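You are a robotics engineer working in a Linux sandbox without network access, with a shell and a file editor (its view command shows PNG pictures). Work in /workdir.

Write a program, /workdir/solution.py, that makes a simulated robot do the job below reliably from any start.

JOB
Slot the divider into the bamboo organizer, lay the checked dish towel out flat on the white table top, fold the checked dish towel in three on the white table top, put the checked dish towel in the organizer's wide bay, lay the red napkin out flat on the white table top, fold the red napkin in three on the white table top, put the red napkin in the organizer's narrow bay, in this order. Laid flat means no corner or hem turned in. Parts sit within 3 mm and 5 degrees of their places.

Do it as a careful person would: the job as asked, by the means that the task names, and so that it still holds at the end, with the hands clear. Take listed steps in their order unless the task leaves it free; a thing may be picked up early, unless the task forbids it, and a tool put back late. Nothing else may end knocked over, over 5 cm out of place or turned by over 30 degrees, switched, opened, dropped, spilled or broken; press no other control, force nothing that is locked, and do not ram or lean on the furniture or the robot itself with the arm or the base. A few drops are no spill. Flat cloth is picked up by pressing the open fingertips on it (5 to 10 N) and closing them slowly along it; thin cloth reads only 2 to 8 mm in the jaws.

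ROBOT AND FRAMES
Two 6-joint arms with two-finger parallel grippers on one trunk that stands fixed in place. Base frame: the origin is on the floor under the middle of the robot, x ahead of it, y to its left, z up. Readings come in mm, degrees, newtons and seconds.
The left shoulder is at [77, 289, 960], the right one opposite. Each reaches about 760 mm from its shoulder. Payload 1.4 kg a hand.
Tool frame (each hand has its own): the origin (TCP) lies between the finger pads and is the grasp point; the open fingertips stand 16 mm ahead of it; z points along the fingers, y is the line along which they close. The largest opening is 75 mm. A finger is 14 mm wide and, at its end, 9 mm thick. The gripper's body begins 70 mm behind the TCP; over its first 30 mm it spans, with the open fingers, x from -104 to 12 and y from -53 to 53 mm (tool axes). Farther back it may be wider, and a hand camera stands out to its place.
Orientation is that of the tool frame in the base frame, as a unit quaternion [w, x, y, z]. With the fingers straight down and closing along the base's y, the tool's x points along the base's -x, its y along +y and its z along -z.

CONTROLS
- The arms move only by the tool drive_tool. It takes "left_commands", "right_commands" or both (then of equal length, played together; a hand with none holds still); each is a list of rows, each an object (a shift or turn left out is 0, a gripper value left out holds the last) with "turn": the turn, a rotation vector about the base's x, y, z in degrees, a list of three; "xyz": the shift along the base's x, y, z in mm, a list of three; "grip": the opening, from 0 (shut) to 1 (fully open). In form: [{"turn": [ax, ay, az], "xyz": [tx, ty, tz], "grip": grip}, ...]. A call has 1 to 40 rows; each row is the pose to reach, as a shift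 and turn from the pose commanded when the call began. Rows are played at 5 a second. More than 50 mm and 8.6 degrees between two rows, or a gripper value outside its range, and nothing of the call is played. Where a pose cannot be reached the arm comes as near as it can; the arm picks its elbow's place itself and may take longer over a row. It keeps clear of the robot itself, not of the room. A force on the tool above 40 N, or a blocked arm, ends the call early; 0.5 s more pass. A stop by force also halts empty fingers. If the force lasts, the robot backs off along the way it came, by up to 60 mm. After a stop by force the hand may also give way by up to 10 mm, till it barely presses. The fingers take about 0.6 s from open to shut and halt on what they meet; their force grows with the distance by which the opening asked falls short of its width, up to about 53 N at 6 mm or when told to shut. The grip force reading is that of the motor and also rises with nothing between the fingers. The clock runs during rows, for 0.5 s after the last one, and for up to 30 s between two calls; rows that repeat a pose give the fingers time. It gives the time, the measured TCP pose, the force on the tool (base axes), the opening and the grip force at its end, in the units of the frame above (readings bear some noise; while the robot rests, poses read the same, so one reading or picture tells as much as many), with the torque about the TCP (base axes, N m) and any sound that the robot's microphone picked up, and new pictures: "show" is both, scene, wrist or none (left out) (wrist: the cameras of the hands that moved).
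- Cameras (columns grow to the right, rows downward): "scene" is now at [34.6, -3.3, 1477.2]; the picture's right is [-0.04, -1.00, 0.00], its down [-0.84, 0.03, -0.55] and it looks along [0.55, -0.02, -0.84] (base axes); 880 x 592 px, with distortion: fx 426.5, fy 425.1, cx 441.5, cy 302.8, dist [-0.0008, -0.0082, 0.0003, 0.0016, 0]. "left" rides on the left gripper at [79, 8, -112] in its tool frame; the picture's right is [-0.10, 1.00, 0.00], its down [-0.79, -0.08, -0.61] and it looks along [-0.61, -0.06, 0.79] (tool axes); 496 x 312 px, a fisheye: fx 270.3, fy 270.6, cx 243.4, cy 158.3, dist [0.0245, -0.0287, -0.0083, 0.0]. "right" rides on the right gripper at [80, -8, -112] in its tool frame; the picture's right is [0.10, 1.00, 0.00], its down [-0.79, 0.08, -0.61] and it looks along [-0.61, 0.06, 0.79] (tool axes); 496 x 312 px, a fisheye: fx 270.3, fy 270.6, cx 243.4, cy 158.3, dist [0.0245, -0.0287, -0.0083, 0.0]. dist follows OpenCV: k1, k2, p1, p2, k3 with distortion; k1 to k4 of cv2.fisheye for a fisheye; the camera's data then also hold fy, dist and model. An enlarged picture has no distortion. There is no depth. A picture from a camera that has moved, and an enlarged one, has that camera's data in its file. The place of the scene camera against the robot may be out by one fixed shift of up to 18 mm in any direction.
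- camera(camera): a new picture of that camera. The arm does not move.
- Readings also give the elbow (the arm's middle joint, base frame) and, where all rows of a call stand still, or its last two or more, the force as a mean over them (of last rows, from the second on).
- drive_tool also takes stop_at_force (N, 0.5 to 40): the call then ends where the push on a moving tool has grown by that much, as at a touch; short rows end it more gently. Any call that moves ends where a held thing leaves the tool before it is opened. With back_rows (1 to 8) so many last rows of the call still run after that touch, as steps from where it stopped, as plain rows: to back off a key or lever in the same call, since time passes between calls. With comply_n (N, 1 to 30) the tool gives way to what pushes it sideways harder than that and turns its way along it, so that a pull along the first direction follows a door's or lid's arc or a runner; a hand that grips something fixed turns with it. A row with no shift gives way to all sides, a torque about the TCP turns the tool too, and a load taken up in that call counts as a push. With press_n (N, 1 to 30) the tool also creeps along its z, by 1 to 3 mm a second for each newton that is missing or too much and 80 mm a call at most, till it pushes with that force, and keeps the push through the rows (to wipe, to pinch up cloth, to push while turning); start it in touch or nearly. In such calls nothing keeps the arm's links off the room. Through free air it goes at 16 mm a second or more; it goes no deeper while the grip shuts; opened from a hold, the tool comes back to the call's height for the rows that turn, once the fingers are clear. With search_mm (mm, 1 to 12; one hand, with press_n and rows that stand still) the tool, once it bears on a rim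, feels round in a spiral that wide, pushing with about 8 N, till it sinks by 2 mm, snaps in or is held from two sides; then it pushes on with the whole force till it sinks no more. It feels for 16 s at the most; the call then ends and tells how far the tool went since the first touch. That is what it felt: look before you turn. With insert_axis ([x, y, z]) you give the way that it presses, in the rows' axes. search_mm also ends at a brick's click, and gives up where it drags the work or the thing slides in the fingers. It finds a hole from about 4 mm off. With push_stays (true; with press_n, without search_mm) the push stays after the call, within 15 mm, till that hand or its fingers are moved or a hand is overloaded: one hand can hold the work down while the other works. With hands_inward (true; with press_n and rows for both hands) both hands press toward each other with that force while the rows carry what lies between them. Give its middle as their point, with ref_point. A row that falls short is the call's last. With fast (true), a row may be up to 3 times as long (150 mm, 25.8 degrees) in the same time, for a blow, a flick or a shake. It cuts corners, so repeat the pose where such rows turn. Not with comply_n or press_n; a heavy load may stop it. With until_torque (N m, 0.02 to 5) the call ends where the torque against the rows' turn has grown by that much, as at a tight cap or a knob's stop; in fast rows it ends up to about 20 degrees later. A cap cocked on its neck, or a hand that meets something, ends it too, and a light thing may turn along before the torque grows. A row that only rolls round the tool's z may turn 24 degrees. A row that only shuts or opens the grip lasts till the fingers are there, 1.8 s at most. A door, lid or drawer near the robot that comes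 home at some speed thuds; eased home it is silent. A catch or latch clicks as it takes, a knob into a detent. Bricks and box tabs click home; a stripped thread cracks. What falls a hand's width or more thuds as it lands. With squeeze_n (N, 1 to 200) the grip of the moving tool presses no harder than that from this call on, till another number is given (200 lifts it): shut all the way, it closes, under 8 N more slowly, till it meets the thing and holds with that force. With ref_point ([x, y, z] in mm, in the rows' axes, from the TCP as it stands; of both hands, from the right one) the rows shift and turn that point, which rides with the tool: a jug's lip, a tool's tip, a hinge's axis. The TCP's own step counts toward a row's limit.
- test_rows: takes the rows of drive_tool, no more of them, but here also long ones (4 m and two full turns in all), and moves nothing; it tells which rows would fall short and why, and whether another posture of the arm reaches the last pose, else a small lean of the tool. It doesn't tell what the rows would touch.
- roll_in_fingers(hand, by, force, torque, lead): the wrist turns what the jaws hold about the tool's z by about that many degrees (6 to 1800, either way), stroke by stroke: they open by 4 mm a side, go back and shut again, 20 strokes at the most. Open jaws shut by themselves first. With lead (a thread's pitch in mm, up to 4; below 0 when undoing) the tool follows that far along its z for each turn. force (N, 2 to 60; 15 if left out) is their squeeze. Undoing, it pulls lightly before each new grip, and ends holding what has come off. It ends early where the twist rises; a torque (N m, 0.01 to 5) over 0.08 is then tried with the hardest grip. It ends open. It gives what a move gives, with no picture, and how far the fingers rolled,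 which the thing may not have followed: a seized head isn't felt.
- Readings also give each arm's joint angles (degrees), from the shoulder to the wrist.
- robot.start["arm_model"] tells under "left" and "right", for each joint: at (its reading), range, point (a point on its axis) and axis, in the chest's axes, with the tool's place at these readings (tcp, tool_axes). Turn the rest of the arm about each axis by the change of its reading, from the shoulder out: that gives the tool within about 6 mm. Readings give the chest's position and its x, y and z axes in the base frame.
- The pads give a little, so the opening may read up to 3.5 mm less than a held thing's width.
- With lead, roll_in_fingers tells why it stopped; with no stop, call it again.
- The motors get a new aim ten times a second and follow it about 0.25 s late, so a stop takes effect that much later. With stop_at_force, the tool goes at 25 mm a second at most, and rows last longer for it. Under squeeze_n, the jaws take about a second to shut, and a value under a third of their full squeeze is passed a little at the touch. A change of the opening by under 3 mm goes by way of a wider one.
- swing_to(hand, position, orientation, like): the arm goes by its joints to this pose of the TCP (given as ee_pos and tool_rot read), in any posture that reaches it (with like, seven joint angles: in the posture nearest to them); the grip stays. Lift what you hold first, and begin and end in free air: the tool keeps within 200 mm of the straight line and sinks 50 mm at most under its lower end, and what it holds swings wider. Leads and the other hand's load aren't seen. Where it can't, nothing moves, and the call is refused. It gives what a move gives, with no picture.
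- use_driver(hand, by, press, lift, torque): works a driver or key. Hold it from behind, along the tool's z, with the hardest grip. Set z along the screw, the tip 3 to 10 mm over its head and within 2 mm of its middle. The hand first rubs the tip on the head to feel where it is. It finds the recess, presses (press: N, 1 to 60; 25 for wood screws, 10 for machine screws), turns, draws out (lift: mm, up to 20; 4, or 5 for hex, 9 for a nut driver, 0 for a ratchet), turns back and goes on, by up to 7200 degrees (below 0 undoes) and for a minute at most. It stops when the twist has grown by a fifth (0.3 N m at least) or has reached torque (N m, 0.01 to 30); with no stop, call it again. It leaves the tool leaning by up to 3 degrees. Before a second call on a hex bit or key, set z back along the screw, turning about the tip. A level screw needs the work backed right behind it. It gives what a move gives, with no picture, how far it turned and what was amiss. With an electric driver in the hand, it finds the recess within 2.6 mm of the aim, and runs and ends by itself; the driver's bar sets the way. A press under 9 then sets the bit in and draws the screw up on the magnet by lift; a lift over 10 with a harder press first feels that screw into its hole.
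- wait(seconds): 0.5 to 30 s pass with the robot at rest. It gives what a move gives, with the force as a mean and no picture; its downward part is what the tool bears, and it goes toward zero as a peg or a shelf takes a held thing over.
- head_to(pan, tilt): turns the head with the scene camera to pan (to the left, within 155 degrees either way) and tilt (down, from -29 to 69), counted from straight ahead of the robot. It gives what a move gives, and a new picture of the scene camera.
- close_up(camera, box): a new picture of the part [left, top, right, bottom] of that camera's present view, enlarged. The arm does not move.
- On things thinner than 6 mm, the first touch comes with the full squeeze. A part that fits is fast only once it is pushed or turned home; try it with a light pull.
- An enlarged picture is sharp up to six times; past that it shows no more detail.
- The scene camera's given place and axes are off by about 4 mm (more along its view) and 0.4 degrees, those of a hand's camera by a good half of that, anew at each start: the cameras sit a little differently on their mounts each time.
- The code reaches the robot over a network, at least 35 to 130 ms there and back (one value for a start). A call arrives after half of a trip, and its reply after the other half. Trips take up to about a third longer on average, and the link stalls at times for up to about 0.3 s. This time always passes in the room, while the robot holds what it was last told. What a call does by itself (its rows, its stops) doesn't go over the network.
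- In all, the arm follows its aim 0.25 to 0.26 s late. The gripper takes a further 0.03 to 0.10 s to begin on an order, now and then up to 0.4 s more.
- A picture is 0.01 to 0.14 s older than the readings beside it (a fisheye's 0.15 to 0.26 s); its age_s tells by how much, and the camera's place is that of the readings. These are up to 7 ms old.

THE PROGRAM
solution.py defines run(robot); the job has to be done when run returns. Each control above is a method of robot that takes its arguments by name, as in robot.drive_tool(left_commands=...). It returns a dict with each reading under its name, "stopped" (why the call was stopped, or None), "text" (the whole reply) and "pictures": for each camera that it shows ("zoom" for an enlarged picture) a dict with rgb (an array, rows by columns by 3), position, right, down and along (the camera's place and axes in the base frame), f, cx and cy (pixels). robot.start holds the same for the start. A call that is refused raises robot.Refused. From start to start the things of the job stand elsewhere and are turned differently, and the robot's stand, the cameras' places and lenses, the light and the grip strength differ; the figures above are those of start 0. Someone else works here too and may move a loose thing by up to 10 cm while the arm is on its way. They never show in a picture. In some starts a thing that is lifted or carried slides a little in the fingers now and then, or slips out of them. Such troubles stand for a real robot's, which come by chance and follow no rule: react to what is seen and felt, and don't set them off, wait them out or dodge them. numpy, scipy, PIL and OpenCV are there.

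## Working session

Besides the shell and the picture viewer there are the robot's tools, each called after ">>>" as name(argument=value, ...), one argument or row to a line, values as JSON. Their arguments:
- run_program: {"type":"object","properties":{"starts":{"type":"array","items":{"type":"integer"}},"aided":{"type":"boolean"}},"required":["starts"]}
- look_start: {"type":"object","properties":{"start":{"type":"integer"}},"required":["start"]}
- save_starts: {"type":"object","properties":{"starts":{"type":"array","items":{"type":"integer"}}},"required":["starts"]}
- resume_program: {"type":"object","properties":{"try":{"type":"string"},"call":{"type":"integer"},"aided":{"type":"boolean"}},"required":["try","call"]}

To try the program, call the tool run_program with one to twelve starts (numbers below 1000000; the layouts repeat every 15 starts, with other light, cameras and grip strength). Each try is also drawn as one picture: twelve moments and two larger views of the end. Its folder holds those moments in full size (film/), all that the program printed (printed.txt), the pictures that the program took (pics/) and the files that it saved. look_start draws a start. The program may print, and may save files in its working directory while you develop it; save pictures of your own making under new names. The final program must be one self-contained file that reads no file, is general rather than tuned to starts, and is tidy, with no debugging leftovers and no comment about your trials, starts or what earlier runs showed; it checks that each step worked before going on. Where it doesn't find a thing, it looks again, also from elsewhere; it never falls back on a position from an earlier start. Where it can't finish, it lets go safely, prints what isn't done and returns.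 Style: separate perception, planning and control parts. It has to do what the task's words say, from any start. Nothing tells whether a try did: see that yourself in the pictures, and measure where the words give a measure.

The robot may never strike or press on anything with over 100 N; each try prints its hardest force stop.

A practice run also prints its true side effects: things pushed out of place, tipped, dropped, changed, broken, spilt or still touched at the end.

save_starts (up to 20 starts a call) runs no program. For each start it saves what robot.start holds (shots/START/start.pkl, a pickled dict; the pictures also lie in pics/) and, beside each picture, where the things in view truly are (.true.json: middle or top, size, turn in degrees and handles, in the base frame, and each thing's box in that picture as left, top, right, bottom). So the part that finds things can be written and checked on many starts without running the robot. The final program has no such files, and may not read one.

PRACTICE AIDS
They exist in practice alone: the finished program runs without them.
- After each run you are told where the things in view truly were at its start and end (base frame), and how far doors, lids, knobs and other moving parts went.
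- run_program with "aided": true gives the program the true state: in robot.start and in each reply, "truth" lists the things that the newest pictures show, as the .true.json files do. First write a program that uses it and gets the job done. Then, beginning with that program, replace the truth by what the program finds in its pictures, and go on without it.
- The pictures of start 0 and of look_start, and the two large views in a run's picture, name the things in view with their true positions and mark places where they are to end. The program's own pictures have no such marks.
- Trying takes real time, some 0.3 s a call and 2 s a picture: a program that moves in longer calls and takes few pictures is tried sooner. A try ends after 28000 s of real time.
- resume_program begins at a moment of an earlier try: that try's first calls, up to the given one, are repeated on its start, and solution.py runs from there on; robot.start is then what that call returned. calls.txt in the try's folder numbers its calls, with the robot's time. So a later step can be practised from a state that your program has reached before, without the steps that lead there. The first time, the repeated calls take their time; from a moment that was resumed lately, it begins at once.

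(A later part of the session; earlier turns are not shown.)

```bash
cd /workdir; cat src/b_see.py
```

```text
# ---------------------------------------------------------------------------------------------
# The things of the job
# ---------------------------------------------------------------------------------------------

ORGANIZER_SIZE = np.array([314.0, 298.0, 45.0])
ORGANIZER_WALL, ORGANIZER_FLOOR, SLOT_OFFSET = 7.0, 5.0, 23.0
RIM = ORGANIZER_SIZE[2] - ORGANIZER_FLOOR
DIVIDER_SIZE = np.array([298.0, 8.0, 52.0])
REST_SIZE = np.array([140.0, 44.0, 22.0])
REST_FLOOR = 6.0
TABLE_HEIGHT, TABLE_FACE = 740.0, 18.5
HAND_SIGHT_BIAS = 1.2


@dataclass(frozen=True)
class Cloth:
    name: str
    length: float
    width: float
    checked: bool
    wide_bay: bool


TOWEL = Cloth("checked dish towel", 382.0, 262.0, True, True)
NAPKIN = Cloth("red napkin", 243.0, 243.0, False, False)


@dataclass
class Box:
    centre: np.ndarray
    rot: np.ndarray
    size: np.ndarray

    SIGNS = np.array([[i, j, k] for i in (-1, 1) for j in (-1, 1) for k in (-1, 1)])
    EDGES = np.array([(a, b) for a, b in combinations(range(8), 2) if a ^ b in (1, 2, 4)])

    @classmethod
    def standing(cls, xy, foot, yaw, size):
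        return cls(at_height(xy, foot + size[2] / 2), turn(UP, yaw), size)

    @property
    def yaw(self):
        return bearing(self.rot[:, 0])

    @property
    def foot(self):
        return self.centre[2] - self.size[2] / 2

    def point(self, local):
        return self.centre + np.asarray(local, float) @ self.rot.T

    def moved(self, shift, pitch=0.0, yaw=0.0):
        """The box shifted along its own axes and turned about them."""
        return Box(self.point(shift), self.rot @ turn([0, 1, 0], pitch) @ turn(UP, yaw), self.size)

    def offset(self, other):
        """Where another box's middle lies along this box's axes."""
        return (other.centre - self.centre) @ self.rot

    def corners(self):
        return self.point(self.SIGNS * self.size / 2)

    def distance(self, points):
        return norm(np.maximum(np.abs((points - self.centre) @ self.rot) - self.size / 2, 0))

    def outside(self, origin, rays):
        """The angle (radians) by which each ray from the origin passes outside the box's silhouette."""
        corners = unit(self.corners() - origin)
        planes = unit(np.cross(corners[self.EDGES[:, 0]], corners[self.EDGES[:, 1]]))
        sides = planes @ corners.T
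        planes = np.vstack([planes[sides.max(1) < 1e-7], -planes[sides.min(1) > -1e-7]])
        return (rays @ planes.T).max(1)


# ---------------------------------------------------------------------------------------------
# Perception
# ---------------------------------------------------------------------------------------------

class Picture:
    """A camera's picture with its optics, and its colours measured against the white table."""

    def __init__(self, data):
        self.origin = np.array(data["position"], float)
        self.axes = np.array([data["right"], data["down"], data["along"]], float)
        self.focal = data["f"]
        self.matrix = np.array([[data["f"], 0, data["cx"]], [0, data.get("fy", data["f"]), data["cy"]], [0, 0, 1.0]])
        self.distortion = np.array(data.get("dist", np.zeros(5)), float)
        self.lens = cv2.fisheye if data.get("model") == "fisheye" else cv2
        self.rgb = cv2.GaussianBlur(np.asarray(data["rgb"], np.float32), (0, 0), 0.8)
        logs = np.log(self.rgb + 4)
        blue = logs[..., 2][self.rgb.max(2) < 250]
        low, high = np.percentile(blue, [85, 97])
        logs -= np.median(logs[(logs[..., 2] >= low) & (logs[..., 2] <= high)], axis=0)
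        self.warm, self.red, self.light = logs[..., 0] - logs[..., 2], logs[..., 0] - logs[..., 1], logs.mean(2)

    def remount(self, read, true, slip):
        """Put a hand's camera where it is with the hand at `true` rather than at `read`, and slipped on its mount."""
        change = true.rot @ read.rot.T
        self.origin = true.tip + change @ (self.origin - read.tip) + true.rot @ slip
        self.axes = self.axes @ change.T
        return self

    def project(self, points):
        local = ((np.reshape(points, (-1, 3)) - self.origin) @ self.axes.T)
        local[:, 2] = np.maximum(local[:, 2], 1e-3)
        pixels = self.lens.projectPoints(local[:, None], np.zeros(3), np.zeros(3), self.matrix, self.distortion)[0]
        return pixels.reshape(np.shape(points)[:-1] + (2,))

    def rays(self, pixels):
        flat = self.lens.undistortPoints(np.array(pixels, float).reshape(-1, 1, 2), self.matrix, self.distortion)[:, 0]
        return unit(np.c_[flat, np.ones(len(flat))] @ self.axes)

    @staticmethod
    def sample(layer, pixels):
        return ndimage.map_coordinates(layer, [pixels[..., 1], pixels[..., 0]], order=1, cval=np.nan)

    def wood(self):
        return (self.warm > 0.45) & (self.red < 0.62 * self.warm) & (self.light > -1.9)


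class TopView:
    """A picture redrawn as seen from above on a level plane: rows run along x, columns along y."""

    def __init__(self, picture, low, high, level, step=1.0):
        self.low, self.step = np.floor(np.asarray(low, float)[:2]), step
        xs, ys = (np.arange(self.low[i], high[i], step) for i in (0, 1))
        self.points = np.dstack(np.meshgrid(xs, ys, indexing="ij") + (np.full((len(xs), len(ys)), level),))
        pixels = picture.project(self.points)
        layers = [picture.sample(layer, pixels) for layer in (picture.warm, picture.red, picture.light)]
        self.seen = np.isfinite(layers[0])
        self.warm, self.red, self.light = (np.nan_to_num(layer).astype(np.float32) for layer in layers)
        self.wood = (self.warm > 0.45) & (self.red < 0.62 * self.warm) & (self.light > -1.9)

    def disc(self, radius):
        size = 2 * int(round(radius / self.step)) + 1
        return cv2.getStructuringElement(cv2.MORPH_ELLIPSE, (size, size))

    def morph(self, mask, operation, radius):
        pad = int(radius / self.step) + 2
        done = cv2.morphologyEx(np.pad(mask, pad).astype(np.uint8), operation, self.disc(radius))
        return done[pad:-pad, pad:-pad] > 0

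    def outlines(self, mask, least_area):
        """Counter-clockwise outlines of the mask's patches, the largest first."""
        found = cv2.findContours(mask.astype(np.uint8), cv2.RETR_EXTERNAL, cv2.CHAIN_APPROX_NONE)[0]
        lines = [self.low + self.step * contour[:, 0, ::-1] for contour in found]
        lines = [line if area(line) > 0 else line[::-1] for line in lines if abs(area(line)) >= least_area]
        return sorted(lines, key=area, reverse=True)

    def dye(self, cloth):
        """From 0 to 1, how strongly each cell shows the cloth's colour."""
        return np.clip(-self.warm / 0.6 if cloth.checked else (self.red - 0.55 * np.clip(self.warm, 0, 0.9)) / 0.5, 0, 1)

    def cloth_mask(self, cloth):
        dye = self.dye(cloth)
        if not cloth.checked:
            return self.morph(self.morph(dye > 0.5, cv2.MORPH_CLOSE, 4 + self.step), cv2.MORPH_OPEN, 1)
        blue = self.morph((dye > 0.75) & (self.light < -0.5), cv2.MORPH_OPEN, 1)
        hem_line = cv2.morphologyEx(self.light + self.warm, cv2.MORPH_BLACKHAT, self.disc(2)) > 0.2
        hem_line &= ~self.morph(self.morph(self.warm > 0.35, cv2.MORPH_OPEN, 2), cv2.MORPH_DILATE, 9)
        tinged = (hem_line | ((dye > 0.22) & (self.light < -0.2))) & self.morph(blue, cv2.MORPH_DILATE, 23)
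        return self.morph(self.morph(tinged, cv2.MORPH_CLOSE, 13), cv2.MORPH_OPEN, 1)


def area(line):
    return 0.5 * np.sum(line[:, 0] * np.roll(line[:, 1], -1) - line[:, 1] * np.roll(line[:, 0], -1))


def least_rectangle(points):
    """Centre, side lengths (the longer first) and bearing of the longer side."""
    centre, sides, angle = cv2.minAreaRect(np.asarray(points, np.float32))
    return np.array(centre), np.sort(sides)[::-1], wrap(angle + (0 if sides[0] >= sides[1] else 90), 180)


def robust_fit(misses, guess, spread, scales, firm=lambda values: [], start=None):
    """The values near `guess` that make most of `misses(values)` and all of `firm(values)` small."""
    guess = np.asarray(guess, float)
    values = guess if start is None else start
    for scale in scales:
        def cost(trial):
            miss = misses(trial) / scale
            return np.r_[0.5 * np.sign(miss) * np.sqrt(np.log1p(miss ** 2)), (trial - guess) / spread, firm(trial)]
        values = optimize.least_squares(cost, values, x_scale=spread, xtol=1e-4, ftol=1e-4, max_nfev=30).x
    return values


def wood_patches(view, eye, least_radius, apart_from=None):
    """Centre, sides and bearing of each wooden patch that lies wholly in the view, the largest first."""
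    wood = ndimage.binary_fill_holes(view.wood)
    if apart_from:
        wood &= apart_from.outside(eye, unit(view.points.reshape(-1, 3) - eye)).reshape(wood.shape) > 0.006
    lines = view.outlines(view.morph(wood, cv2.MORPH_OPEN, least_radius), 3000)
    patches = [least_rectangle(line) for line in lines if line[:, 1].max() < view.points[0, -1, 1] - view.step]
    return [(centre - 0.03 * (centre - eye[:2]), sides, yaw) for centre, sides, yaw in patches]


def wood_edge_rays(picture):
    """Rays through the edges where wood stands against the white table."""
    wood = picture.wood()
    found = cv2.findContours(wood.astype(np.uint8), cv2.RETR_LIST, cv2.CHAIN_APPROX_NONE)[0]
    cells = np.vstack([np.zeros((1, 2), int)] + [contour[::3, 0] for contour in found if len(contour) > 30])
    slope = np.gradient(cv2.GaussianBlur(wood.astype(np.float32), (0, 0), 2.5))
    outward = -unit(np.c_[slope[1][cells[:, 1], cells[:, 0]], slope[0][cells[:, 1], cells[:, 0]]])
    steps = np.linspace(-4, 4, 17)
    across = cells[:, None] + outward[:, None] * steps[:, None]
    blue, warm, light = (picture.sample(layer, across) for layer in (picture.rgb[..., 2], picture.warm, picture.light))
    clear = np.isfinite(blue).all(1) & (np.abs(warm[:, -1]) < 0.3) & (light[:, -1] > -1.0) & (blue[:, -1] > 1.5 * blue[:, 0])
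    clear[0] = False
    rise = np.clip(np.diff(blue[clear]), 0, None) ** 3
    offset = rise @ (steps[1:] + steps[:-1]) / 2 / rise.sum(1)
    return picture.rays(cells[clear] + outward[clear] * offset[:, None]) if clear.any() else np.zeros((0, 3))


def shade_edge_rays(picture, box):
    """Rays through the edges within wood that run like the box's silhouette, with the lighter side inward."""
    down, right = (ndimage.gaussian_filter(picture.light, 1.2, order=order) for order in ((1, 0), (0, 1)))
    edges = cv2.Canny(*((1000 * slope).astype(np.int16) for slope in (right, down)), 7, 12, L2gradient=True)
    rows, columns = np.nonzero((edges > 0) & ndimage.binary_erosion(picture.wood(), iterations=3))
    cells, lighter = np.c_[columns, rows][::3], unit(np.c_[right[rows, columns], down[rows, columns]])[::3]
    if not len(cells):
        return np.zeros((0, 3))
    rays = picture.rays(cells)
    inward = box.outside(picture.origin, rays) - box.outside(picture.origin, picture.rays(cells + lighter))
    return rays[inward * picture.focal > 0.75]


def fit_boxes(picture, boxes_for, guess, spread, gate, against_wood=False):
    """Fit boxes to the wood's outline; gives the values and the length of outline (mm) that agrees.

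    Only edges within `gate` mm of the first guess's silhouette count.
    """
    rays = wood_edge_rays(picture)
    if against_wood:
        rays = np.vstack([rays, shade_edge_rays(picture, boxes_for(guess)[0])])
    distance = norm(boxes_for(guess)[0].centre - picture.origin)

    def misses(values):
        return distance * np.min([box.outside(picture.origin, rays) for box in boxes_for(values)], axis=0)

    rays = rays[np.abs(misses(guess)) < gate]
    if len(rays) < 20:
        return np.asarray(guess, float), 0.0
    values = robust_fit(misses, guess, np.asarray(spread, float), (gate / 3, 2.0, 0.7))
    return values, np.sum(np.abs(misses(values)) < 1.5) * 3 * distance / picture.focal


def front_edge(view):
    """The x of the table's front edge, which the camera sees with the board's face below it."""
    profile = np.median(view.light[:, np.abs(view.points[0, :, 1]) < 300], axis=1)
    last_dark = np.nonzero(profile[:int(200 / view.step)] < -0.45)[0]
    if not len(last_dark):
        raise Setback("the table's front edge is not in view")
    return view.points[last_dark[-1], 0, 0] + TABLE_FACE


def slot_side(picture, organizer):
    """1 or -1: to which side of the organizer's middle the slot's ribs stand on its far wall."""
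    def ribbing(side):
        across, height = np.meshgrid(side * SLOT_OFFSET + np.arange(-16.0, 16.0), np.arange(-8.0, 16.0, 2))
        wall = np.full(across.shape, ORGANIZER_SIZE[0] / 2 - ORGANIZER_WALL - 5)
        light = picture.sample(picture.light, picture.project(organizer.point(np.dstack([wall, across, height]))))
        return np.nanmean(np.abs(np.diff(np.nanmean(light, axis=0))))
    return max((1, -1), key=ribbing)


def divider_in_rest(values, level):
    """The divider and its rest for their place, their yaw and how far the rest is off the divider's middle."""
    x, y, yaw, slid = values
    return [Box.standing([x, y], level + REST_FLOOR, yaw, DIVIDER_SIZE),
            Box.standing([x, y] + heading(yaw) * slid, level, yaw, REST_SIZE)]


def fit_divider(picture, guess, gate):
    """The upright divider near a guess, also against wood; gives its box and the length of outline that agrees."""
    def boxes_for(values):
        return [guess.moved(values[:3], *values[3:])]

    values, agreeing = fit_boxes(picture, boxes_for, np.zeros(5), [8, 1.0, 0.2, 0.1, 0.4], gate, against_wood=True)
    return boxes_for(values)[0], agreeing


def standing_places(picture, organizer):
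    """Where the divider may stand askew in the organizer, judged by the long, straight edges within it."""
    top = organizer.foot + ORGANIZER_FLOOR + DIVIDER_SIZE[2]
    view = TopView(picture, organizer.centre - 150, organizer.centre + 150, top)
    slopes = (ndimage.gaussian_filter(view.light, 1.0, order=order) for order in ((0, 1), (1, 0)))
    edges = cv2.Canny(*((1000 * slope).astype(np.int16) for slope in slopes), 10, 20, L2gradient=True)
    lines = cv2.HoughLinesP(edges, 1, np.pi / 360, 100, minLineLength=180, maxLineGap=25)
    ends = [] if lines is None else view.low + lines.reshape(-1, 2, 2)[..., ::-1]
    places = [Box.standing((a + b) / 2, top - DIVIDER_SIZE[2], wrap(bearing(b - a), 180), DIVIDER_SIZE) for a, b in ends]
    return [place.moved([place.offset(organizer)[0], aside, 0]) for place, aside in product(places, (-4, 4))
            if abs(wrap(place.yaw - organizer.yaw, 90)) > 3]


def fit_held_divider(hand_picture, scene_picture, guess, organizer):
    """Where the divider hangs over the organizer: the hand's camera tells how far aside and askew, the scene camera how far ahead."""
    def seen_from_hand(values):
        rot = Rotation.from_rotvec(values[3:], degrees=True).as_matrix()
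        return [Box(guess.centre + values[:3] + rot @ (organizer.centre - guess.centre), rot @ organizer.rot, organizer.size), guess]

    values, agreeing = fit_boxes(hand_picture, seen_from_hand, np.zeros(6), [3, 3, 3, 1, 1, 1], 15)
    if agreeing > 200:
        guess = guess.moved([0, -values[:3] @ guess.rot[:, 1] - HAND_SIGHT_BIAS, 0], yaw=-values[5])
    values, _ = fit_boxes(scene_picture, lambda v: [guess.moved([v[0], v[1], 0], yaw=v[2]), organizer], np.zeros(3), [8, 0.3, 0.25], 25)
    divider = guess.moved([values[0], values[1], 0], yaw=values[2])
    rays = wood_edge_rays(scene_picture)
    own = rays[organizer.outside(scene_picture.origin, rays) > 0.003]
    log('held', agreeing, values, np.sum(np.abs(divider.outside(scene_picture.origin, own)) < 0.0015), len(own))  # dev
    if np.sum(np.abs(divider.outside(scene_picture.origin, own)) < 0.0025) < 20:
        raise Setback("the divider is not seen in the hand")
    return divider


def camera_slip(picture, pose):
    """How far (tool axes) a hand's camera sits from its given place, judged by where it sees the shut fingertips."""
    steps = np.arange(-12.0, 12.01, 0.25)

    def brightening(start, way):
        points = pose.tip + (np.array(start, float) + steps[:, None] * way) @ pose.rot.T
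        return np.gradient(ndimage.gaussian_filter1d(picture.sample(picture.light, picture.project(points)), 2))

    slopes = [brightening([7, 0, back], [0, 1, 0]) for back in (-6, -9, -12)]
    aside = np.median([steps[np.argmin(slope)] + steps[np.argmax(slope)] for slope in slopes]) / 2
    slip = -np.array([0, aside, steps[np.argmax(brightening([7, aside, 0], UP))]])
    sight = unit((pose.tip - picture.origin) @ pose.rot)
    return slip - (slip @ sight) * sight


def fit_arm_errors(errors, views, touches, organizer):
    """Set an arm's error model from (read pose, picture) views of the organizer and read poses on the table."""
    sights = []
    for pose, picture in views:
        rays = wood_edge_rays(picture)
        near = np.abs(organizer.outside(picture.origin, rays)) < 0.2
        sights.append((pose, errors.effects(pose), (picture.origin - pose.tip) @ pose.rot, rays[near] @ pose.rot))

    def misses(values):
        angles = []
        for pose, effects, origin, rays in sights:
            true = displaced(pose, effects @ values)
            angles.append(organizer.outside(true.tip + true.rot @ origin, rays @ true.rot.T))
        return np.degrees(np.concatenate(angles))

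    def agreement(values, scale):
        return np.sum(np.exp(-(misses(values) / scale) ** 2))

    heights = [(pose.tip[2] - organizer.foot, errors.effects(pose)[2]) for pose in touches]
    twists = [np.r_[0, 0, 0, wrist, np.zeros(6)] for wrist in product(np.arange(-7.5, 8.0, 2.5), repeat=3)]
    starts = [errors.values] + ([] if touches else sorted(twists, key=lambda values: -agreement(values, 1.5))[:4])
    fits = [robust_fit(misses, np.zeros(len(errors.SPREAD)), errors.SPREAD, (1.5, 0.6, 0.3),
                       lambda trial: [3 * (height + effect @ trial) for height, effect in heights], start)
            for start in starts]
    values = max(fits, key=lambda fit: agreement(fit, 0.4))
    if agreement(values, 0.4) < 250:
        raise Setback(f"the {errors.hand} hand's camera does not see enough of the organizer")
    errors.values = values


@dataclass
class Corner:
    point: np.ndarray
    outward: np.ndarray
    flaw: float


def resampled(line):
    """A closed outline, lightly smoothed, with a point every mm."""
    line = ndimage.gaussian_filter1d(line.astype(float), 1.0, axis=0, mode="wrap")
    run = np.r_[0, np.cumsum(norm(np.roll(line, -1, 0) - line))]
    marks = np.arange(0, run[-1], 1.0)
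    return np.c_[tuple(np.interp(marks, run, np.r_[line[:, i], line[0, i]]) for i in (0, 1))]


def find_corners(line, reach=30):
    """Places where two straight stretches of the outline meet at about a right angle."""
    before, after = unit(np.roll(line, 20, 0) - line), unit(np.roll(line, -20, 0) - line)
    convex = after[:, 0] * before[:, 1] - after[:, 1] * before[:, 0] > 0
    bend = np.where(convex, 180 - np.degrees(np.arccos(np.clip(np.sum(before * after, 1), -1, 1))), 0)
    corners = []
    for i in np.nonzero((bend > 45) & (bend == ndimage.maximum_filter1d(bend, 31, mode="wrap")))[0]:
        middles, edges, wobble = [], [], 0.0
        for way in (-1, 1):
            stretch = line[(i + way * np.arange(5, reach)) % len(line)]
            middles.append(stretch.mean(0))
            along = np.linalg.svd(stretch - middles[-1], full_matrices=False)[2][0]
            edges.append(along * np.sign(along @ (stretch[-1] - stretch[0])))
            wobble += np.std((stretch - middles[-1]) @ leftward(along))
        angle = np.degrees(np.arccos(np.clip(edges[0] @ edges[1], -1, 1)))
        if not 40 < angle < 135:
            continue
        point = middles[0] + edges[0] * np.linalg.solve(np.c_[edges[0], -edges[1]], middles[1] - middles[0])[0]
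        blunt = norm(line - point).min()
        flaw = abs(angle - 90) / 12 + wobble / 1.2 + max(blunt - 2, 0) / 2.5
        corners.append(Corner(point if blunt < 5 else line[i], -unit(edges[0] + edges[1]), flaw))
    return corners


@dataclass
class Sheet:
    """A rectangle on the table: `depth` long away from the robot (`ahead`), `span` long to the left (`across`)."""
    centre: np.ndarray
    yaw: float
    depth: float
    span: float

    SIGNS = ((-1, -1), (1, -1), (1, 1), (-1, 1))

    @classmethod
    def along(cls, line):
        """The rectangle that an outline follows for the most part."""
        centre, _, yaw = least_rectangle(line)
        yaw = wrap(yaw, 90)
        for _ in range(3):
            axes = np.array([heading(yaw), heading(yaw + 90)])
            local = (line - centre) @ axes.T
            half = np.percentile(np.abs(local), 90, axis=0)
            offsets, slopes, weights = np.zeros((2, 2)), [], []
            for axis, (end, sign) in product((0, 1), enumerate((-1, 1))):
                side = local[(sign * local[:, axis] > 0) & (np.abs(local[:, 1 - axis]) < 0.75 * half[1 - axis])]
                slope, offsets[axis, end] = np.polyfit(side[:, 1 - axis], side[:, axis], 1) if len(side) > 9 else (0, 0)
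                slopes.append(slope if axis else -slope)
                weights.append(half[1 - axis] ** 2)
            centre = centre + offsets.mean(1) @ axes
            yaw += np.degrees(np.average(slopes, weights=weights))
        return cls(centre, yaw, *(offsets[:, 1] - offsets[:, 0]))

    @property
    def ahead(self):
        return heading(self.yaw)

    @property
    def across(self):
        return heading(self.yaw + 90)

    def point(self, ahead, across):
        return self.centre + ahead * self.ahead + across * self.across

    def corners(self):
        return np.array([self.point(ahead * self.depth / 2, across * self.span / 2) for ahead, across in self.SIGNS])

    def beyond(self, points):
        """How far each point lies outside the rectangle; negative inside."""
        local = (points - self.centre) @ np.c_[self.ahead, self.across]
        return (np.abs(local) - [self.depth / 2, self.span / 2]).max(-1)


def signed_depth(line, point):
    """How far inside a closed line a point lies; negative outside."""
    return cv2.pointPolygonTest(np.asarray(line, np.float32), tuple(map(float, point[:2])), True)


class Sighting:
    """A cloth as the scene camera sees it."""

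    def __init__(self, cloth, view, line):
        self.cloth, self.view = cloth, view
        self.line = resampled(line)
        self.cover = area(self.line) / (cloth.length * cloth.width)
        self.middle = self.line.mean(0)
        self.sheet = Sheet.along(self.line)
        self.corners = find_corners(self.line)

    def depth(self, point):
        return signed_depth(self.line, point)

    def inset(self, point, inward, depth):
        """The place on the line through `point` that lies this deep inside the outline."""
        places = point + np.arange(-25.0, 45.0)[:, None] * inward
        return next((place for place in places if self.depth(place) >= depth), point + depth * inward)

    def corner_toward(self, way):
        """The corner that best stands for the cloth's own corner in this direction; else the outline's tip there."""
        tip = self.line[np.argmax(self.line @ way)]
        choice = [corner for corner in self.corners if corner.outward @ way > 0.35] + [Corner(tip, way, 5.0)]
        return max(choice, key=lambda corner: corner.point @ way + 40 * corner.outward @ way - 25 * corner.flaw)

    def turned(self):
        """By how much a fairly spread cloth is turned from lying with its long hems across."""
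        sheet = self.sheet
        lengthwise = self.cloth.length > self.cloth.width and sheet.depth > sheet.span + 40
        return (sheet.yaw - lengthwise * np.copysign(90, sheet.yaw)) * (self.cover > 0.5)

    def own_corners(self):
        """The cloth's four corners, in the sheet's order; None where one is missing or blunt."""
        sharp = [corner.point for corner in self.corners if corner.flaw < 3.5]
        found = [min(sharp, key=lambda point: norm(point - place), default=np.zeros(2)) for place in self.sheet.corners()]
        return np.array(found) if norm(found - self.sheet.corners()).max() < 25 else None

    def slack(self):
        """By how many mm the cloth falls short of lying flat: a hump, a pleat or a turned hem shortens it."""
        corners = self.own_corners()
        if corners is None:
            return np.inf
        sizes = np.array([self.cloth.width, self.cloth.length])
        short = np.r_[np.tile(sizes, 2) - norm(np.roll(corners, -1, 0) - corners), sizes - [self.sheet.depth, self.sheet.span]]
        return max(short.max(), max(abs(signed_depth(corners, point)) for point in self.line[::3]) - 2)

    def fold_error(self):
        """By how many mm the outline differs from that of the cloth folded in three."""
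        strip = Sheet(self.sheet.centre, self.sheet.yaw, self.cloth.width + 4, self.cloth.length / 3 + 2)
        return max(abs(self.sheet.span - strip.span), abs(self.sheet.depth - strip.depth), strip.beyond(self.line).max())


def misplacement(sighting, bay):
    """The shift that takes a strip off the walls of its bay, which the camera sees over the near one; None if it lies well."""
    local = (sighting.line - bay.centre) @ np.c_[bay.ahead, bay.across]
    (near, right), (far, left) = np.percentile(local, [2, 98], axis=0)
    half, shift = sighting.cloth.width / 2, np.zeros(2)
    if far > bay.depth / 2 + 4 and near > 26 - bay.depth / 2:
        shift[0] = 20 - bay.depth / 2 - near
    elif near < 20 - bay.depth / 2 and far < 2 * half - bay.depth / 2 - 6:
        shift[0] = half - far
    if left > bay.span / 2 + 4 or right < -bay.span / 2 - 16:
        shift[1] = -(left + right) / 2
    log('in bay', near + bay.depth / 2, bay.depth / 2 - far, bay.span / 2 - left, right + bay.span / 2, shift)  # dev
    return shift[0] * bay.ahead + shift[1] * bay.across if shift.any() else None


def hidden_by_fingers(points, origin, pose, opening):
    """Which points the hand's own fingers hide from its camera."""
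    eye, local = (origin - pose.tip) @ pose.rot, (points - pose.tip) @ pose.rot
    share = (eye[0] - 4) / np.maximum(eye[0] - local[..., 0], 1e-3)
    crossing = eye + (local - eye) * share[..., None]
    height, aside = -crossing[..., 2], np.abs(crossing[..., 1])
    return (height > 55) | ((height > -4) & (aside < opening / 2 + 9 + 0.6 * height))


def match_views(sighting, picture, pose, opening, level, reach=18):
    """By how much the hand's camera sees the cloth round the fingertips shifted, and how well it matches."""
    spot, half = pose.tip[:2], 60 if sighting.cloth.checked else 100
    close = TopView(picture, np.floor(spot) - half, np.floor(spot) + half + 0.5, level)
    foreign = close.morph(close.wood | ((close.light < -1.1) & (close.dye(sighting.cloth) < 0.3)), cv2.MORPH_DILATE, 3)
    usable = close.seen & ~foreign & ~hidden_by_fingers(close.points, picture.origin, pose, opening)
    weight = (usable * np.exp(-norm(close.points[..., :2] - spot) ** 2 / (half ** 2 / 2))).astype(np.float32)
    weight /= max(weight.sum(), 1e-6)
    patch = cv2.GaussianBlur(close.dye(sighting.cloth), (0, 0), 1.5)
    patch -= np.sum(weight * patch)
    first = np.round(close.low - sighting.view.low).astype(int) - reach
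    size = 2 * (half + reach) + 1
    known = cv2.warpAffine(cv2.GaussianBlur(sighting.view.dye(sighting.cloth), (0, 0), 1.5),
                           np.array([[1.0, 0, -first[1]], [0, 1.0, -first[0]]]), (size, size))
    mean, square, joint = (cv2.matchTemplate(a, b, cv2.TM_CCORR)
                             for a, b in ((known, weight), (known ** 2, weight), (known, weight * patch)))
    likeness = joint / np.sqrt((square - mean ** 2 + 1e-3) * (np.sum(weight * patch ** 2) + 1e-3))
    shifts = reach - np.dstack(np.mgrid[:2 * reach + 1, :2 * reach + 1])
    best = np.unravel_index(np.argmax(likeness - 0.06 * (norm(shifts) / reach) ** 2), likeness.shape)
    return shifts[best].astype(float), float(likeness[best])
```

```bash
cd /workdir; cat src/e_look.py src/f_div.py; cat dev/dbg.py
```

```text
# ---------------------------------------------------------------------------------------------
# Looking about
# ---------------------------------------------------------------------------------------------

class Station:
    """The robot at its table: it looks, and keeps what it has found."""
    GAZES = ((0.0, 56.0), (-25.0, 54.0), (25.0, 54.0), (0.0, 44.0))

    def __init__(self, robot):
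        self.arms = Arms(robot)
        self.gaze = self.scene = self.organizer = self.rest = self.front = self.slot = None
        self.level, self.camera_shift = TABLE_HEIGHT, np.zeros(3)

    @property
    def obstacles(self):
        return [box for box in (self.organizer, self.rest) if box]

    def scene_picture(self, data):
        return Picture({**data, "position": data["position"] - self.camera_shift})

    def overview(self):
        self.scene = self.scene_picture(self.arms.call("camera", camera="scene")["pictures"]["scene"])
        return self.scene

    def close_up(self, points, margin=10):
        pixels, size = self.scene.project(np.array(points, float)), np.array(self.scene.rgb.shape[1::-1])
        box = np.r_[np.clip(pixels.min(0) - margin, 0, size - 20), np.clip(pixels.max(0) + margin, 20, size)]
        return self.scene_picture(self.arms.call("close_up", camera="scene", box=[int(v) for v in box])["pictures"]["zoom"])

    def whole_view(self):
        return TopView(self.scene, (200, -650), (950, 600), self.level, 3.0)

    def look_for(self, find, *what):
        """Find a thing in a new picture; where it is not found, look again with the head turned."""
        for gaze in self.GAZES:
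            if gaze != self.gaze:
                self.arms.call("head_to", pan=gaze[0], tilt=gaze[1])
                self.gaze = gaze
            self.overview()
            try:
                return find(*what)
            except Setback:
                if gaze == self.GAZES[-1]:
                    raise

    def search(self, find, *what):
        """Take the hands out of the view and look for a thing."""
        self.arms.park()
        return self.look_for(find, *what)

    def fit_organizer(self, x, y, yaw):
        """The organizer near a guess, the length of its outline that agrees, and the picture of it."""
        picture = self.close_up(Box.standing([x, y], self.level, yaw, ORGANIZER_SIZE + 20).corners())
        values, agreeing = fit_boxes(picture, lambda v: [Box.standing(v[:2], v[3], v[2], ORGANIZER_SIZE)],
                                     [x, y, yaw, self.level], [20, 20, 5, 0.01 if self.organizer else 15], 30)
        log('organizer', values[:2] - D['off'][:2], values[2], agreeing)  # dev
        return Box.standing(values[:2], values[3], values[2], ORGANIZER_SIZE), agreeing, picture

    def find_organizer(self):
        """Fit the organizer where it last stood, else wherever a wooden patch of its size shows."""
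        guesses = [[*box.centre[:2], box.yaw] for box in [self.organizer] if box]
        for centre, sides, yaw in wood_patches(self.whole_view(), self.scene.origin, 45):
            if norm(sides - ORGANIZER_SIZE[:2] - 20) < 70:
                guesses.append([*centre, wrap(yaw, 90)])
        for guess in guesses:
            box, agreeing, picture = self.fit_organizer(*guess)
            if agreeing > 600:
                self.organizer, self.level = box, box.foot
                return picture
        raise Setback("the organizer is not in view")

    def organizer_stays(self):
        """Whether the organizer still stands where it did; an arm may hide part of it."""
        self.overview()
        box, agreeing, _ = self.fit_organizer(*self.organizer.centre[:2], self.organizer.yaw)
        return agreeing > 300 and norm(box.corners() - self.organizer.corners()).max() < 4

    def follow_organizer(self):
        """Keep track of the organizer while an arm hides part of it; tells whether it is seen well enough."""
        self.overview()
        box, agreeing, _ = self.fit_organizer(*self.organizer.centre[:2], self.organizer.yaw)
        shift = norm(box.corners() - self.organizer.corners()).max()
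        if agreeing > 550 and shift > 1.5:
            self.organizer = box
        return agreeing > 550 or (agreeing > 300 and shift < 4)

    def survey(self):
        """Find the organizer, the side of its slot and the table's front edge."""
        picture = self.find_organizer()
        self.slot = slot_side(picture, self.organizer)
        self.front = front_edge(self.whole_view())

    def recentre(self):
        """Put the error that both arms seem to share down to the place of the scene camera."""
        poses = {hand: Pose(np.array([430.0, 80 * side, self.level]), pointing(-30 * side, 10)) for hand, side in SIDE.items()}
        shift = np.mean([pose.tip - poses[hand].tip for hand, pose in self.arms.corrected(poses).items()], axis=0)
        for errors in self.arms.errors.values():
            errors.values[6:9] -= shift
        self.organizer.centre = self.organizer.centre - shift
        self.camera_shift, self.level, self.front = self.camera_shift + shift, self.level - shift[2], self.front - shift[0]
        D['off'] = D['off'] - shift; log('recentre', shift, D['off'])  # dev

    def loose_wood(self):
        return wood_patches(self.whole_view(), self.scene.origin, 6, self.organizer)

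    def find_divider(self):
        """The divider where it stands, in its rest or in the organizer."""
        for centre, sides, yaw in self.loose_wood():
            if 200 < sides[0] < 360 and 25 < sides[1] < 110:
                guess = [*centre, yaw, 0]
                picture = self.close_up(divider_in_rest(guess, self.level)[0].corners(), 20)
                values, agreeing = fit_boxes(picture, lambda v: divider_in_rest(v, self.level), guess, [20, 20, 5, 20], 25)
                if agreeing > 380:
                    divider, self.rest = divider_in_rest(values, self.level)
                    return divider
        picture = self.find_organizer()
        guesses = [self.seat().moved([0, aside, abs(pitch) / 7.5 * RIM / 2], pitch) for aside in (-10, 0, 10) for pitch in (-7.5, 0, 7.5)]
        guesses += [self.slantwise()] + standing_places(picture, self.organizer)
        divider, agreeing = max((fit_divider(picture, guess, 8) for guess in guesses), key=lambda fit: fit[1])
        log('in organizer', self.seat().offset(divider), divider.yaw, agreeing)  # dev
        if agreeing < 280:
            raise Setback("the divider is not in view")
        return divider

    def find_rest(self):
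        """Note where the empty rest stands, if it shows."""
        for centre, sides, yaw in self.loose_wood():
            if norm(sides - REST_SIZE[:2] - 12) < 30:
                picture = self.close_up(Box.standing(centre, self.level, yaw, REST_SIZE + 30).corners())
                values, agreeing = fit_boxes(picture, lambda v: [Box.standing(v[:2], self.level, v[2], REST_SIZE)],
                                             [*centre, yaw], [10, 10, 5], 15)
                if agreeing > 150:
                    self.rest = Box.standing(values[:2], self.level, values[2], REST_SIZE)

    def measure_divider(self, guess, gate):
        self.overview()
        return fit_divider(self.close_up(guess.corners(), 15 + gate // 2), guess, gate)

    def measure_held_divider(self, guess):
        hand_picture = self.arms.hand_picture("right")
        self.overview()
        return fit_held_divider(hand_picture, self.close_up(guess.corners(), 25), guess, self.organizer)

    def seat(self):
        """The divider as it stands in the slot."""
        height = ORGANIZER_FLOOR + (DIVIDER_SIZE[2] - ORGANIZER_SIZE[2]) / 2
        return Box(self.organizer.point([0, self.slot * SLOT_OFFSET, height]), self.organizer.rot, DIVIDER_SIZE)

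    def slantwise(self):
        """The divider as it stands free on the organizer's floor, from corner to corner."""
        return self.seat().moved([0, -self.slot * SLOT_OFFSET, 0], yaw=40)

    def check_seated(self):
        """A Setback unless the divider's outline fits the slot better than with an end left on the rim."""
        self.find_organizer()
        seat = self.seat()
        picture = self.close_up(seat.corners(), 25)
        seen, agreeing = fit_divider(picture, seat, 8)
        raised = max(fit_divider(picture, seat.moved(UP * RIM / 2, pitch), 8)[1] for pitch in (-7.5, 7.5))
        log('seated', seat.offset(seen), agreeing, raised)  # dev
        if agreeing < max(200, raised) or abs(seat.offset(seen)[1]) > 2.5:
            raise Setback("the divider is not seen in the slot")

    def bay(self, cloth):
        """The floor of the bay that the cloth belongs in."""
        side = -self.slot if cloth.wide_bay else self.slot
        wall = side * (ORGANIZER_SIZE[1] / 2 - ORGANIZER_WALL)
        divider = self.slot * SLOT_OFFSET + side * DIVIDER_SIZE[1] / 2
        return Sheet(self.organizer.point([0, (wall + divider) / 2, 0])[:2], self.organizer.yaw,
                     ORGANIZER_SIZE[0] - 2 * ORGANIZER_WALL, abs(wall - divider))

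    def home(self, cloth):
        return home_sheet(cloth, self.organizer, self.rest, self.front)

    def find_cloth(self, cloth, height=1.0):
        """The cloth's outline, taken to lie this high over the table."""
        view = TopView(self.scene, (200, -650), (950, 600), self.level + height, 3.0)
        lines = view.outlines(view.cloth_mask(cloth), 1500)
        if not lines:
            raise Setback(f"the {cloth.name} is not in view")
        points = np.vstack([line for line in lines if norm(line.mean(0) - lines[0].mean(0)) < cloth.length])
        low, high = points.min(0) - 35, points.max(0) + 35
        picture = self.close_up([[x, y, self.level + height] for x in (low[0], high[0]) for y in (low[1], high[1])], 0)
        self.picture = picture  # dev
        view = TopView(picture, low, high, self.level + height)
        lines = view.outlines(view.cloth_mask(cloth), 1500)
        if not lines:
            raise Setback(f"the {cloth.name} is not clear in the picture")
        return Sighting(cloth, view, lines[0])

    def free_spot(self, wish):
        """The bare place on the table nearest to `wish`."""
        view = self.whole_view()
        bare = view.seen & (np.abs(view.warm) < 0.2) & (view.light > -0.7)
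        places = view.points[view.morph(view.morph(bare, cv2.MORPH_CLOSE, 3), cv2.MORPH_ERODE, 36)][:, :2]
        if not len(places):
            raise Setback("there is no bare place on the table")
        return places[np.argmin(norm(places - wish))]


# ---------------------------------------------------------------------------------------------
# The job: getting ready and slotting the divider
# ---------------------------------------------------------------------------------------------

def calibrate(station, hand):
    """Learn an arm's errors from its camera's views of the organizer and a touch on the table."""
    arms, views = station.arms, []
    errors = arms.errors[hand] = ArmErrors(hand)
    station.search(station.find_organizer)
    centre, spot = station.organizer.centre, station.free_spot([360, 130 * SIDE[hand] + 50])
    if norm(centre - FOOT[hand]) < 600:
        stands = [(-155, 0, 250, 0, 8), (-35, 0, 160, 0, 0), (-90, 110, 170, -25, 0), (-10, 220, 130, -75, 0)]
    else:
        stands = [(-130, 340, 170, -60, 20), (0, 320, 130, -85, 20), (-5, 220, 130, -70, 30), (-90, 200, 190, -55, 35)]
    for x, y, height, yaw, pitch in stands:
        tip = at_height(centre[:2] + [x, y], station.level + height)
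        arms.move({hand: [Pose(tip, pointing(yaw, pitch))]}, grips={hand: 0}, hold=1)
        views.append((arms.reading(hand), arms.hand_picture(hand)))
    errors.camera = np.median([camera_slip(picture, pose) for pose, picture in views], axis=0)
    for pose, picture in views:
        picture.remount(pose, pose, errors.camera)
    fit_arm_errors(errors, views, [], station.organizer)
    down = Pose(at_height(spot, station.level), pointing(azimuth(hand, spot)))
    arms.move({hand: [down.shifted(UP * 130), down.shifted(UP * 22)]}, [FAST, CARRY])
    arms.touch_down([hand], 7)
    fit_arm_errors(errors, views, [arms.reading(hand)], station.organizer)
    arms.shift({hand: UP * 15})
    if not station.search(station.organizer_stays):
        raise Setback("the organizer has moved")


def get_ready(station):
    station.search(station.survey)
    for hand in ("right", "left"):
        retry(station, 3, calibrate, hand)
    station.recentre()


def take_divider(station):
    """Grip the divider's top edge and lift it; gives it as carried."""
    arms = station.arms
    divider = station.search(station.find_divider)
    grasp = plan_divider_grasp(divider)
    if grasp is None:
        raise Setback("the divider is out of reach")
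    back = -grasp.open_pose.rot[:, 2]
    hover = grasp.open_pose.shifted(25 * (back + UP))
    arms.move({"right": [hover.shifted(70 * UP + 40 * back), hover]}, [FAST, CARRY], {"right": 46}, hold=2)
    seen, agreeing = station.measure_divider(divider, 6)
    if agreeing < 60 or abs(divider.offset(seen)[1]) > 3:
        raise Setback("the divider has moved")
    for _ in range(2):
        arms.move({"right": [grasp.open_pose]}, SLOW, hold=1)
    closing = [arms.aim("right", grasp.open_pose.toward(grasp.shut_pose, share)) for share in np.arange(1, 7) / 6]
    arms.play({"right": closing}, {"right": [42, 38, 34, 30, 26, 22]})
    held, upward = grasp.shut_pose, grasp.divider.rot[:, 2]
    for _ in range(4):
        arms.move({"right": [held]}, SLOW, hold=2)
        arms.stand(["right"], 5, {"right": [17, 12, 6, 0, 0]})
        log('closed', arms.opening("right"), (arms.pose("right").tip - held.tip) @ grasp.divider.rot)  # dev
        if arms.opening("right") > 11:
            held = held.shifted(5 * upward)
        elif arms.opening("right") > 4 and (arms.pose("right").tip - held.tip) @ upward < 4:
            break
        arms.stand(["right"], 2, {"right": 22})
    else:
        raise Setback("the fingers do not shut well on the divider")
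    arms.move({"right": [held.shifted(UP * 30), held.shifted(UP * 100)]}, [25, CARRY])
    return Carried(held, grasp.divider)


def holds_divider(arms):
    return 4 < arms.opening("right") < 11


def bring(arms, carried, boxes, speed, hold=0):
    """Carry the divider through these places."""
    if not holds_divider(arms):
        raise Setback("the divider is not in the hand")
    arms.move({"right": [carried.pose(box) for box in boxes]}, speed, hold=hold)


def stand_slantwise(station, carried):
    """Press the carried divider on the organizer's floor, which levels it; gives it as carried then."""
    arms = station.arms
    for _ in range(3):
        bring(arms, carried, [station.slantwise().moved(UP * 110)], CARRY)
        if station.follow_organizer():
            break
        bring(arms, carried, [Box.standing(WAITING, station.level + 170, 0, DIVIDER_SIZE)], CARRY, hold=2)
        station.look_for(station.find_organizer)
    slantwise = station.slantwise()
    bring(arms, carried, [slantwise.moved(UP * 12)], CARRY, hold=1)
    arms.touch_down(["right"], 6)
    touching = arms.pose("right").shifted(UP * PRESS_GIVE)
    box = carried.box(touching)
    return Carried(touching, box.moved(UP * (slantwise.centre - box.centre), pitch=np.degrees(np.arcsin(box.rot[2, 0]))))


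def true_up(station, carried):
    """Level the carried divider, then look how it hangs over the slot."""
    carried, arms = stand_slantwise(station, carried), station.arms
    bring(arms, carried, [carried.box(arms.pose("right")).moved(UP * (RIM + 27))], CARRY)
    bring(arms, carried, [entering(station.seat(), depth) for depth in (-32, -12)], [CARRY, SLOW], hold=2)
    seen = station.measure_held_divider(carried.box(arms.pose("right")))
    log('trued', carried.box(arms.pose("right")).offset(seen), seen.yaw - carried.box(arms.pose("right")).yaw)  # dev
    return Carried(arms.pose("right"), seen)


def ease_in(station, carried, aside):
    """Lead the divider's near end into the slot and let the far end follow; tells whether it reached the floor."""
    arms, seat = station.arms, station.seat().moved([0, aside, 0])
    for _ in range(4):
        bring(arms, carried, [entering(seat, -30), entering(seat, -7)], SLOW, hold=2)
        log('hover', entering(seat, -7).offset(carried.box(arms.pose("right"))))  # dev
        if norm(entering(seat, -7).offset(carried.box(arms.pose("right")))[:2]) < 1.2:
            break
    tlog(station, 'hover')  # dev
    bring(arms, carried, [entering(seat, 28), entering(seat, 31, 0)], 20)
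    log('down', entering(seat, 31, 0).offset(carried.box(arms.pose("right"))))  # dev
    for press in (6, 10):
        arms.touch_down(["right"], press)
        offset = seat.offset(carried.box(arms.pose("right")))
        log('pressed', press, offset); tlog(station, 'press')  # dev
        if not 0.5 < offset[2] < 7:
            break
    return offset[2] < 5 and abs(offset[1]) < 6


def insert_divider(station):
    """Take the divider and seat it in the organizer's slot."""
    arms, carried = station.arms, take_divider(station)
    for aside in (0, 0, -2, 2):
        try:
            if ease_in(station, true_up(station, carried), aside):
                break
        except Setback:
            if not holds_divider(arms):
                raise
        arms.shift({"right": UP * max(station.level + 125 - arms.pose("right").tip[2], 0)}, 25)
    else:
        stand_slantwise(station, carried)
    arms.stand(["right"], 2, {"right": 30})
    arms.shift({"right": UP * 50}, 80)
    station.search(station.check_seated)


def slot_divider(station):
    retry(station, 4, insert_divider)
    station.find_rest()


# ---- dev hooks
import os,time,pickle,traceback
from PIL import Image
np.set_printoptions(precision=1,suppress=True,linewidth=220)
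START=int(re.search(r'start(\d+)',os.getcwd()).group(1)) if re.search(r'start(\d+)',os.getcwd()) else 0
D=dict(n=0,t=0,t0=time.time(),k=0,truth={},off=np.zeros(3))
def log(*a):
    with open('log.txt','a') as f: print(f"[{D['n']} t={D['t']:.0f}]",*[round(float(x),2) if isinstance(x,(float,np.floating)) else str(x).replace("array","").replace("np.float64","") for x in a],file=f)
_call=Arms.call
def call(self,control,**a):
    r=_call(self,control,**a); D['n']+=1; D['t']=self.state['time']; D['arms']=self
    for t in r.get('truth',[]) or []: D['truth'][t['name']]=t
    if control=='drive_tool':
        for l in r['text'].split('\n'):
            if not any(k in l for k in ('time:','_ee_pos','_tool_rot','wrist_force','ft_torque','_opening','finger_force','joint angles','_elbow','chest','head pan','mean force','joints allow','stops so far','truth','picture','as was asked')): log('   !',l[:170],*([self.force('right'),self.pose('right').tip] if 'force on' in l else []))
    return r
Arms.call=call
_si=Setback.__init__
def _init(self,*a): Exception.__init__(self,*a); log('SETBACK',*a)
Setback.__init__=_init
def truth(name):
    for k,t in D['truth'].items():
        if name in k: return t
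def save(tag,im):
    D['k']+=1; Image.fromarray(np.ascontiguousarray(im)).save(f"d{D['k']:03d}_{D['n']}_{tag}.jpg",quality=88)
def top_rgb(pic,v):
    px=pic.project(v.points).astype(np.float32); return cv2.remap(pic.rgb,px[...,0],px[...,1],cv2.INTER_LINEAR).astype(np.uint8)[::-1,::-1].copy()
def draw(pic,s,marks=()):
    v=s.view; im=top_rgb(pic,v); H,W=im.shape[:2]; P=lambda p:(int(round(W-1-(p[1]-v.low[1]))),int(round(H-1-(p[0]-v.low[0]))))
    for p in s.line[::4]: cv2.circle(im,P(p),0,(0,255,0),-1)
    for c in s.corners:
        cv2.circle(im,P(c.point),3,(255,0,255),1); cv2.putText(im,f'{c.flaw:.1f}',P(c.point+c.outward*14+[0,10]),0,0.4,(255,0,0),1)
    return im
def over(pic,boxes,tag):
    im=pic.rgb.astype(np.uint8).copy()
    for b in boxes:
        c=b.corners()
        for i,j in Box.EDGES:
            for p in pic.project(np.linspace(c[i],c[j],2+int(norm(c[i]-c[j])/6))): cv2.circle(im,(int(round(p[0])),int(round(p[1]))),0,(0,255,0),-1)
    save(tag,im)
_find=Station.find_cloth
def find_cloth(self,cloth,*a):
    s=_find(self,cloth,*a); save('look'+cloth.name[0],draw(self.picture,s)); t=truth(cloth.name); h=s.sheet; o=D['off'][:2]
    log('look',cloth.name[:3],'cover',s.cover,'c',h.centre-o,np.array([h.depth,h.span]),'yaw',h.yaw,'slack',s.slack(),'fold',s.fold_error(),'| true',*([np.array(t['corners']).astype(int).tolist(),t['top_z']] if t else [])); return s
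Station.find_cloth=find_cloth
_survey=Station.survey
def survey(self):
    _survey(self); t=truth('bamboo org'); D['off']=self.organizer.centre-(t['centre'] if t else [485,-322,762])-[0,0,0.5]; log('survey',D['off'],self.slot,self.front-D['off'][0])
Station.survey=survey
_fd=fit_divider
def fit_divider(picture,guess,gate):
    b,ag=_fd(picture,guess,gate); over(picture,[b],'div'); t=truth('divider') or {}
    log('divider fit',(b.centre-guess.centre),ag,'meas',b.centre-D['off'],b.yaw,np.degrees(b.rot[2,0]),'true',t.get('centre'),t.get('yaw'),t.get('foot_top_z')); return b,ag
_fa=fit_arm_errors
def fit_arm_errors(e,v,t,o):
    _fa(e,v,t,o)
    if t: log('cal',e.hand,e.values)
def tlog(S,tag):
    if not D['truth']: log(tag,S.arms.force('right'),S.arms.opening('right')); return zoom(S,tag,(320,-480),(680,-160))
    S.overview(); log(tag,*[(np.array(t['centre'],int),int(t['yaw']),t['tilt'],np.array(t['foot_top_z'],int)) for t in (truth('divider'),truth('slotted') if tag[:4] in 'open clos lift' else truth('bamboo org')) if t],S.arms.force('right'),S.arms.opening('right'))
def snap(arms,hand,tag):
    save(tag+hand[0],arms.call('camera',camera=hand)['pictures'][hand]['rgb'][:230,40:450][::-1,::-1])
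def zoom(S,tag,lo=(300,-150),hi=(620,280)):
    S.overview(); save(tag,S.close_up([[x+D['off'][0],y+D['off'][1],S.level] for x in (lo[0],hi[0]) for y in (lo[1],hi[1])]).rgb.astype(np.uint8)[::2,::2])
def guarded(f):
    def run(robot):
        try: f(robot)
        except Exception: log(traceback.format_exc()[-900:]); print('EXC')
        log('end real',time.time()-D['t0'])
    return run
def keep(S,name='state'):
    pickle.dump(dict(n=D['n'],off=D['off'],plain={k:getattr(S,k) for k in('gaze','level','front','slot','camera_shift')},boxes={k:vars(getattr(S,k)) for k in('organizer','rest') if getattr(S,k)},err={h:vars(e) for h,e in S.arms.errors.items()}),open(name+'.pkl','wb')); log('keep',name)
def restore(robot,f):
    S=Station(robot); d=pickle.load(open(f,'rb')); vars(S).update(d['plain']); vars(S).update({k:Box(**v) for k,v in d['boxes'].items()}); D['off']=d['off']
    for h,e in d['err'].items(): vars(S.arms.errors[h]).update(e)
    return S
def variant():
    import fcntl
    with open('/workdir/dev/queue.txt','r+') as f:
        fcntl.flock(f,fcntl.LOCK_EX); L=f.read().strip().split('\n'); f.seek(0); f.truncate(); f.write('\n'.join(L[1:]))
    log(L[0]); return eval('dict('+L[0]+')')
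def side_view(A,tag):
    save(tag,A.call('close_up',camera='scene',box=[290,190,590,490])['pictures']['zoom']['rgb'][::2,::2]); snap(A,'right',tag)
```

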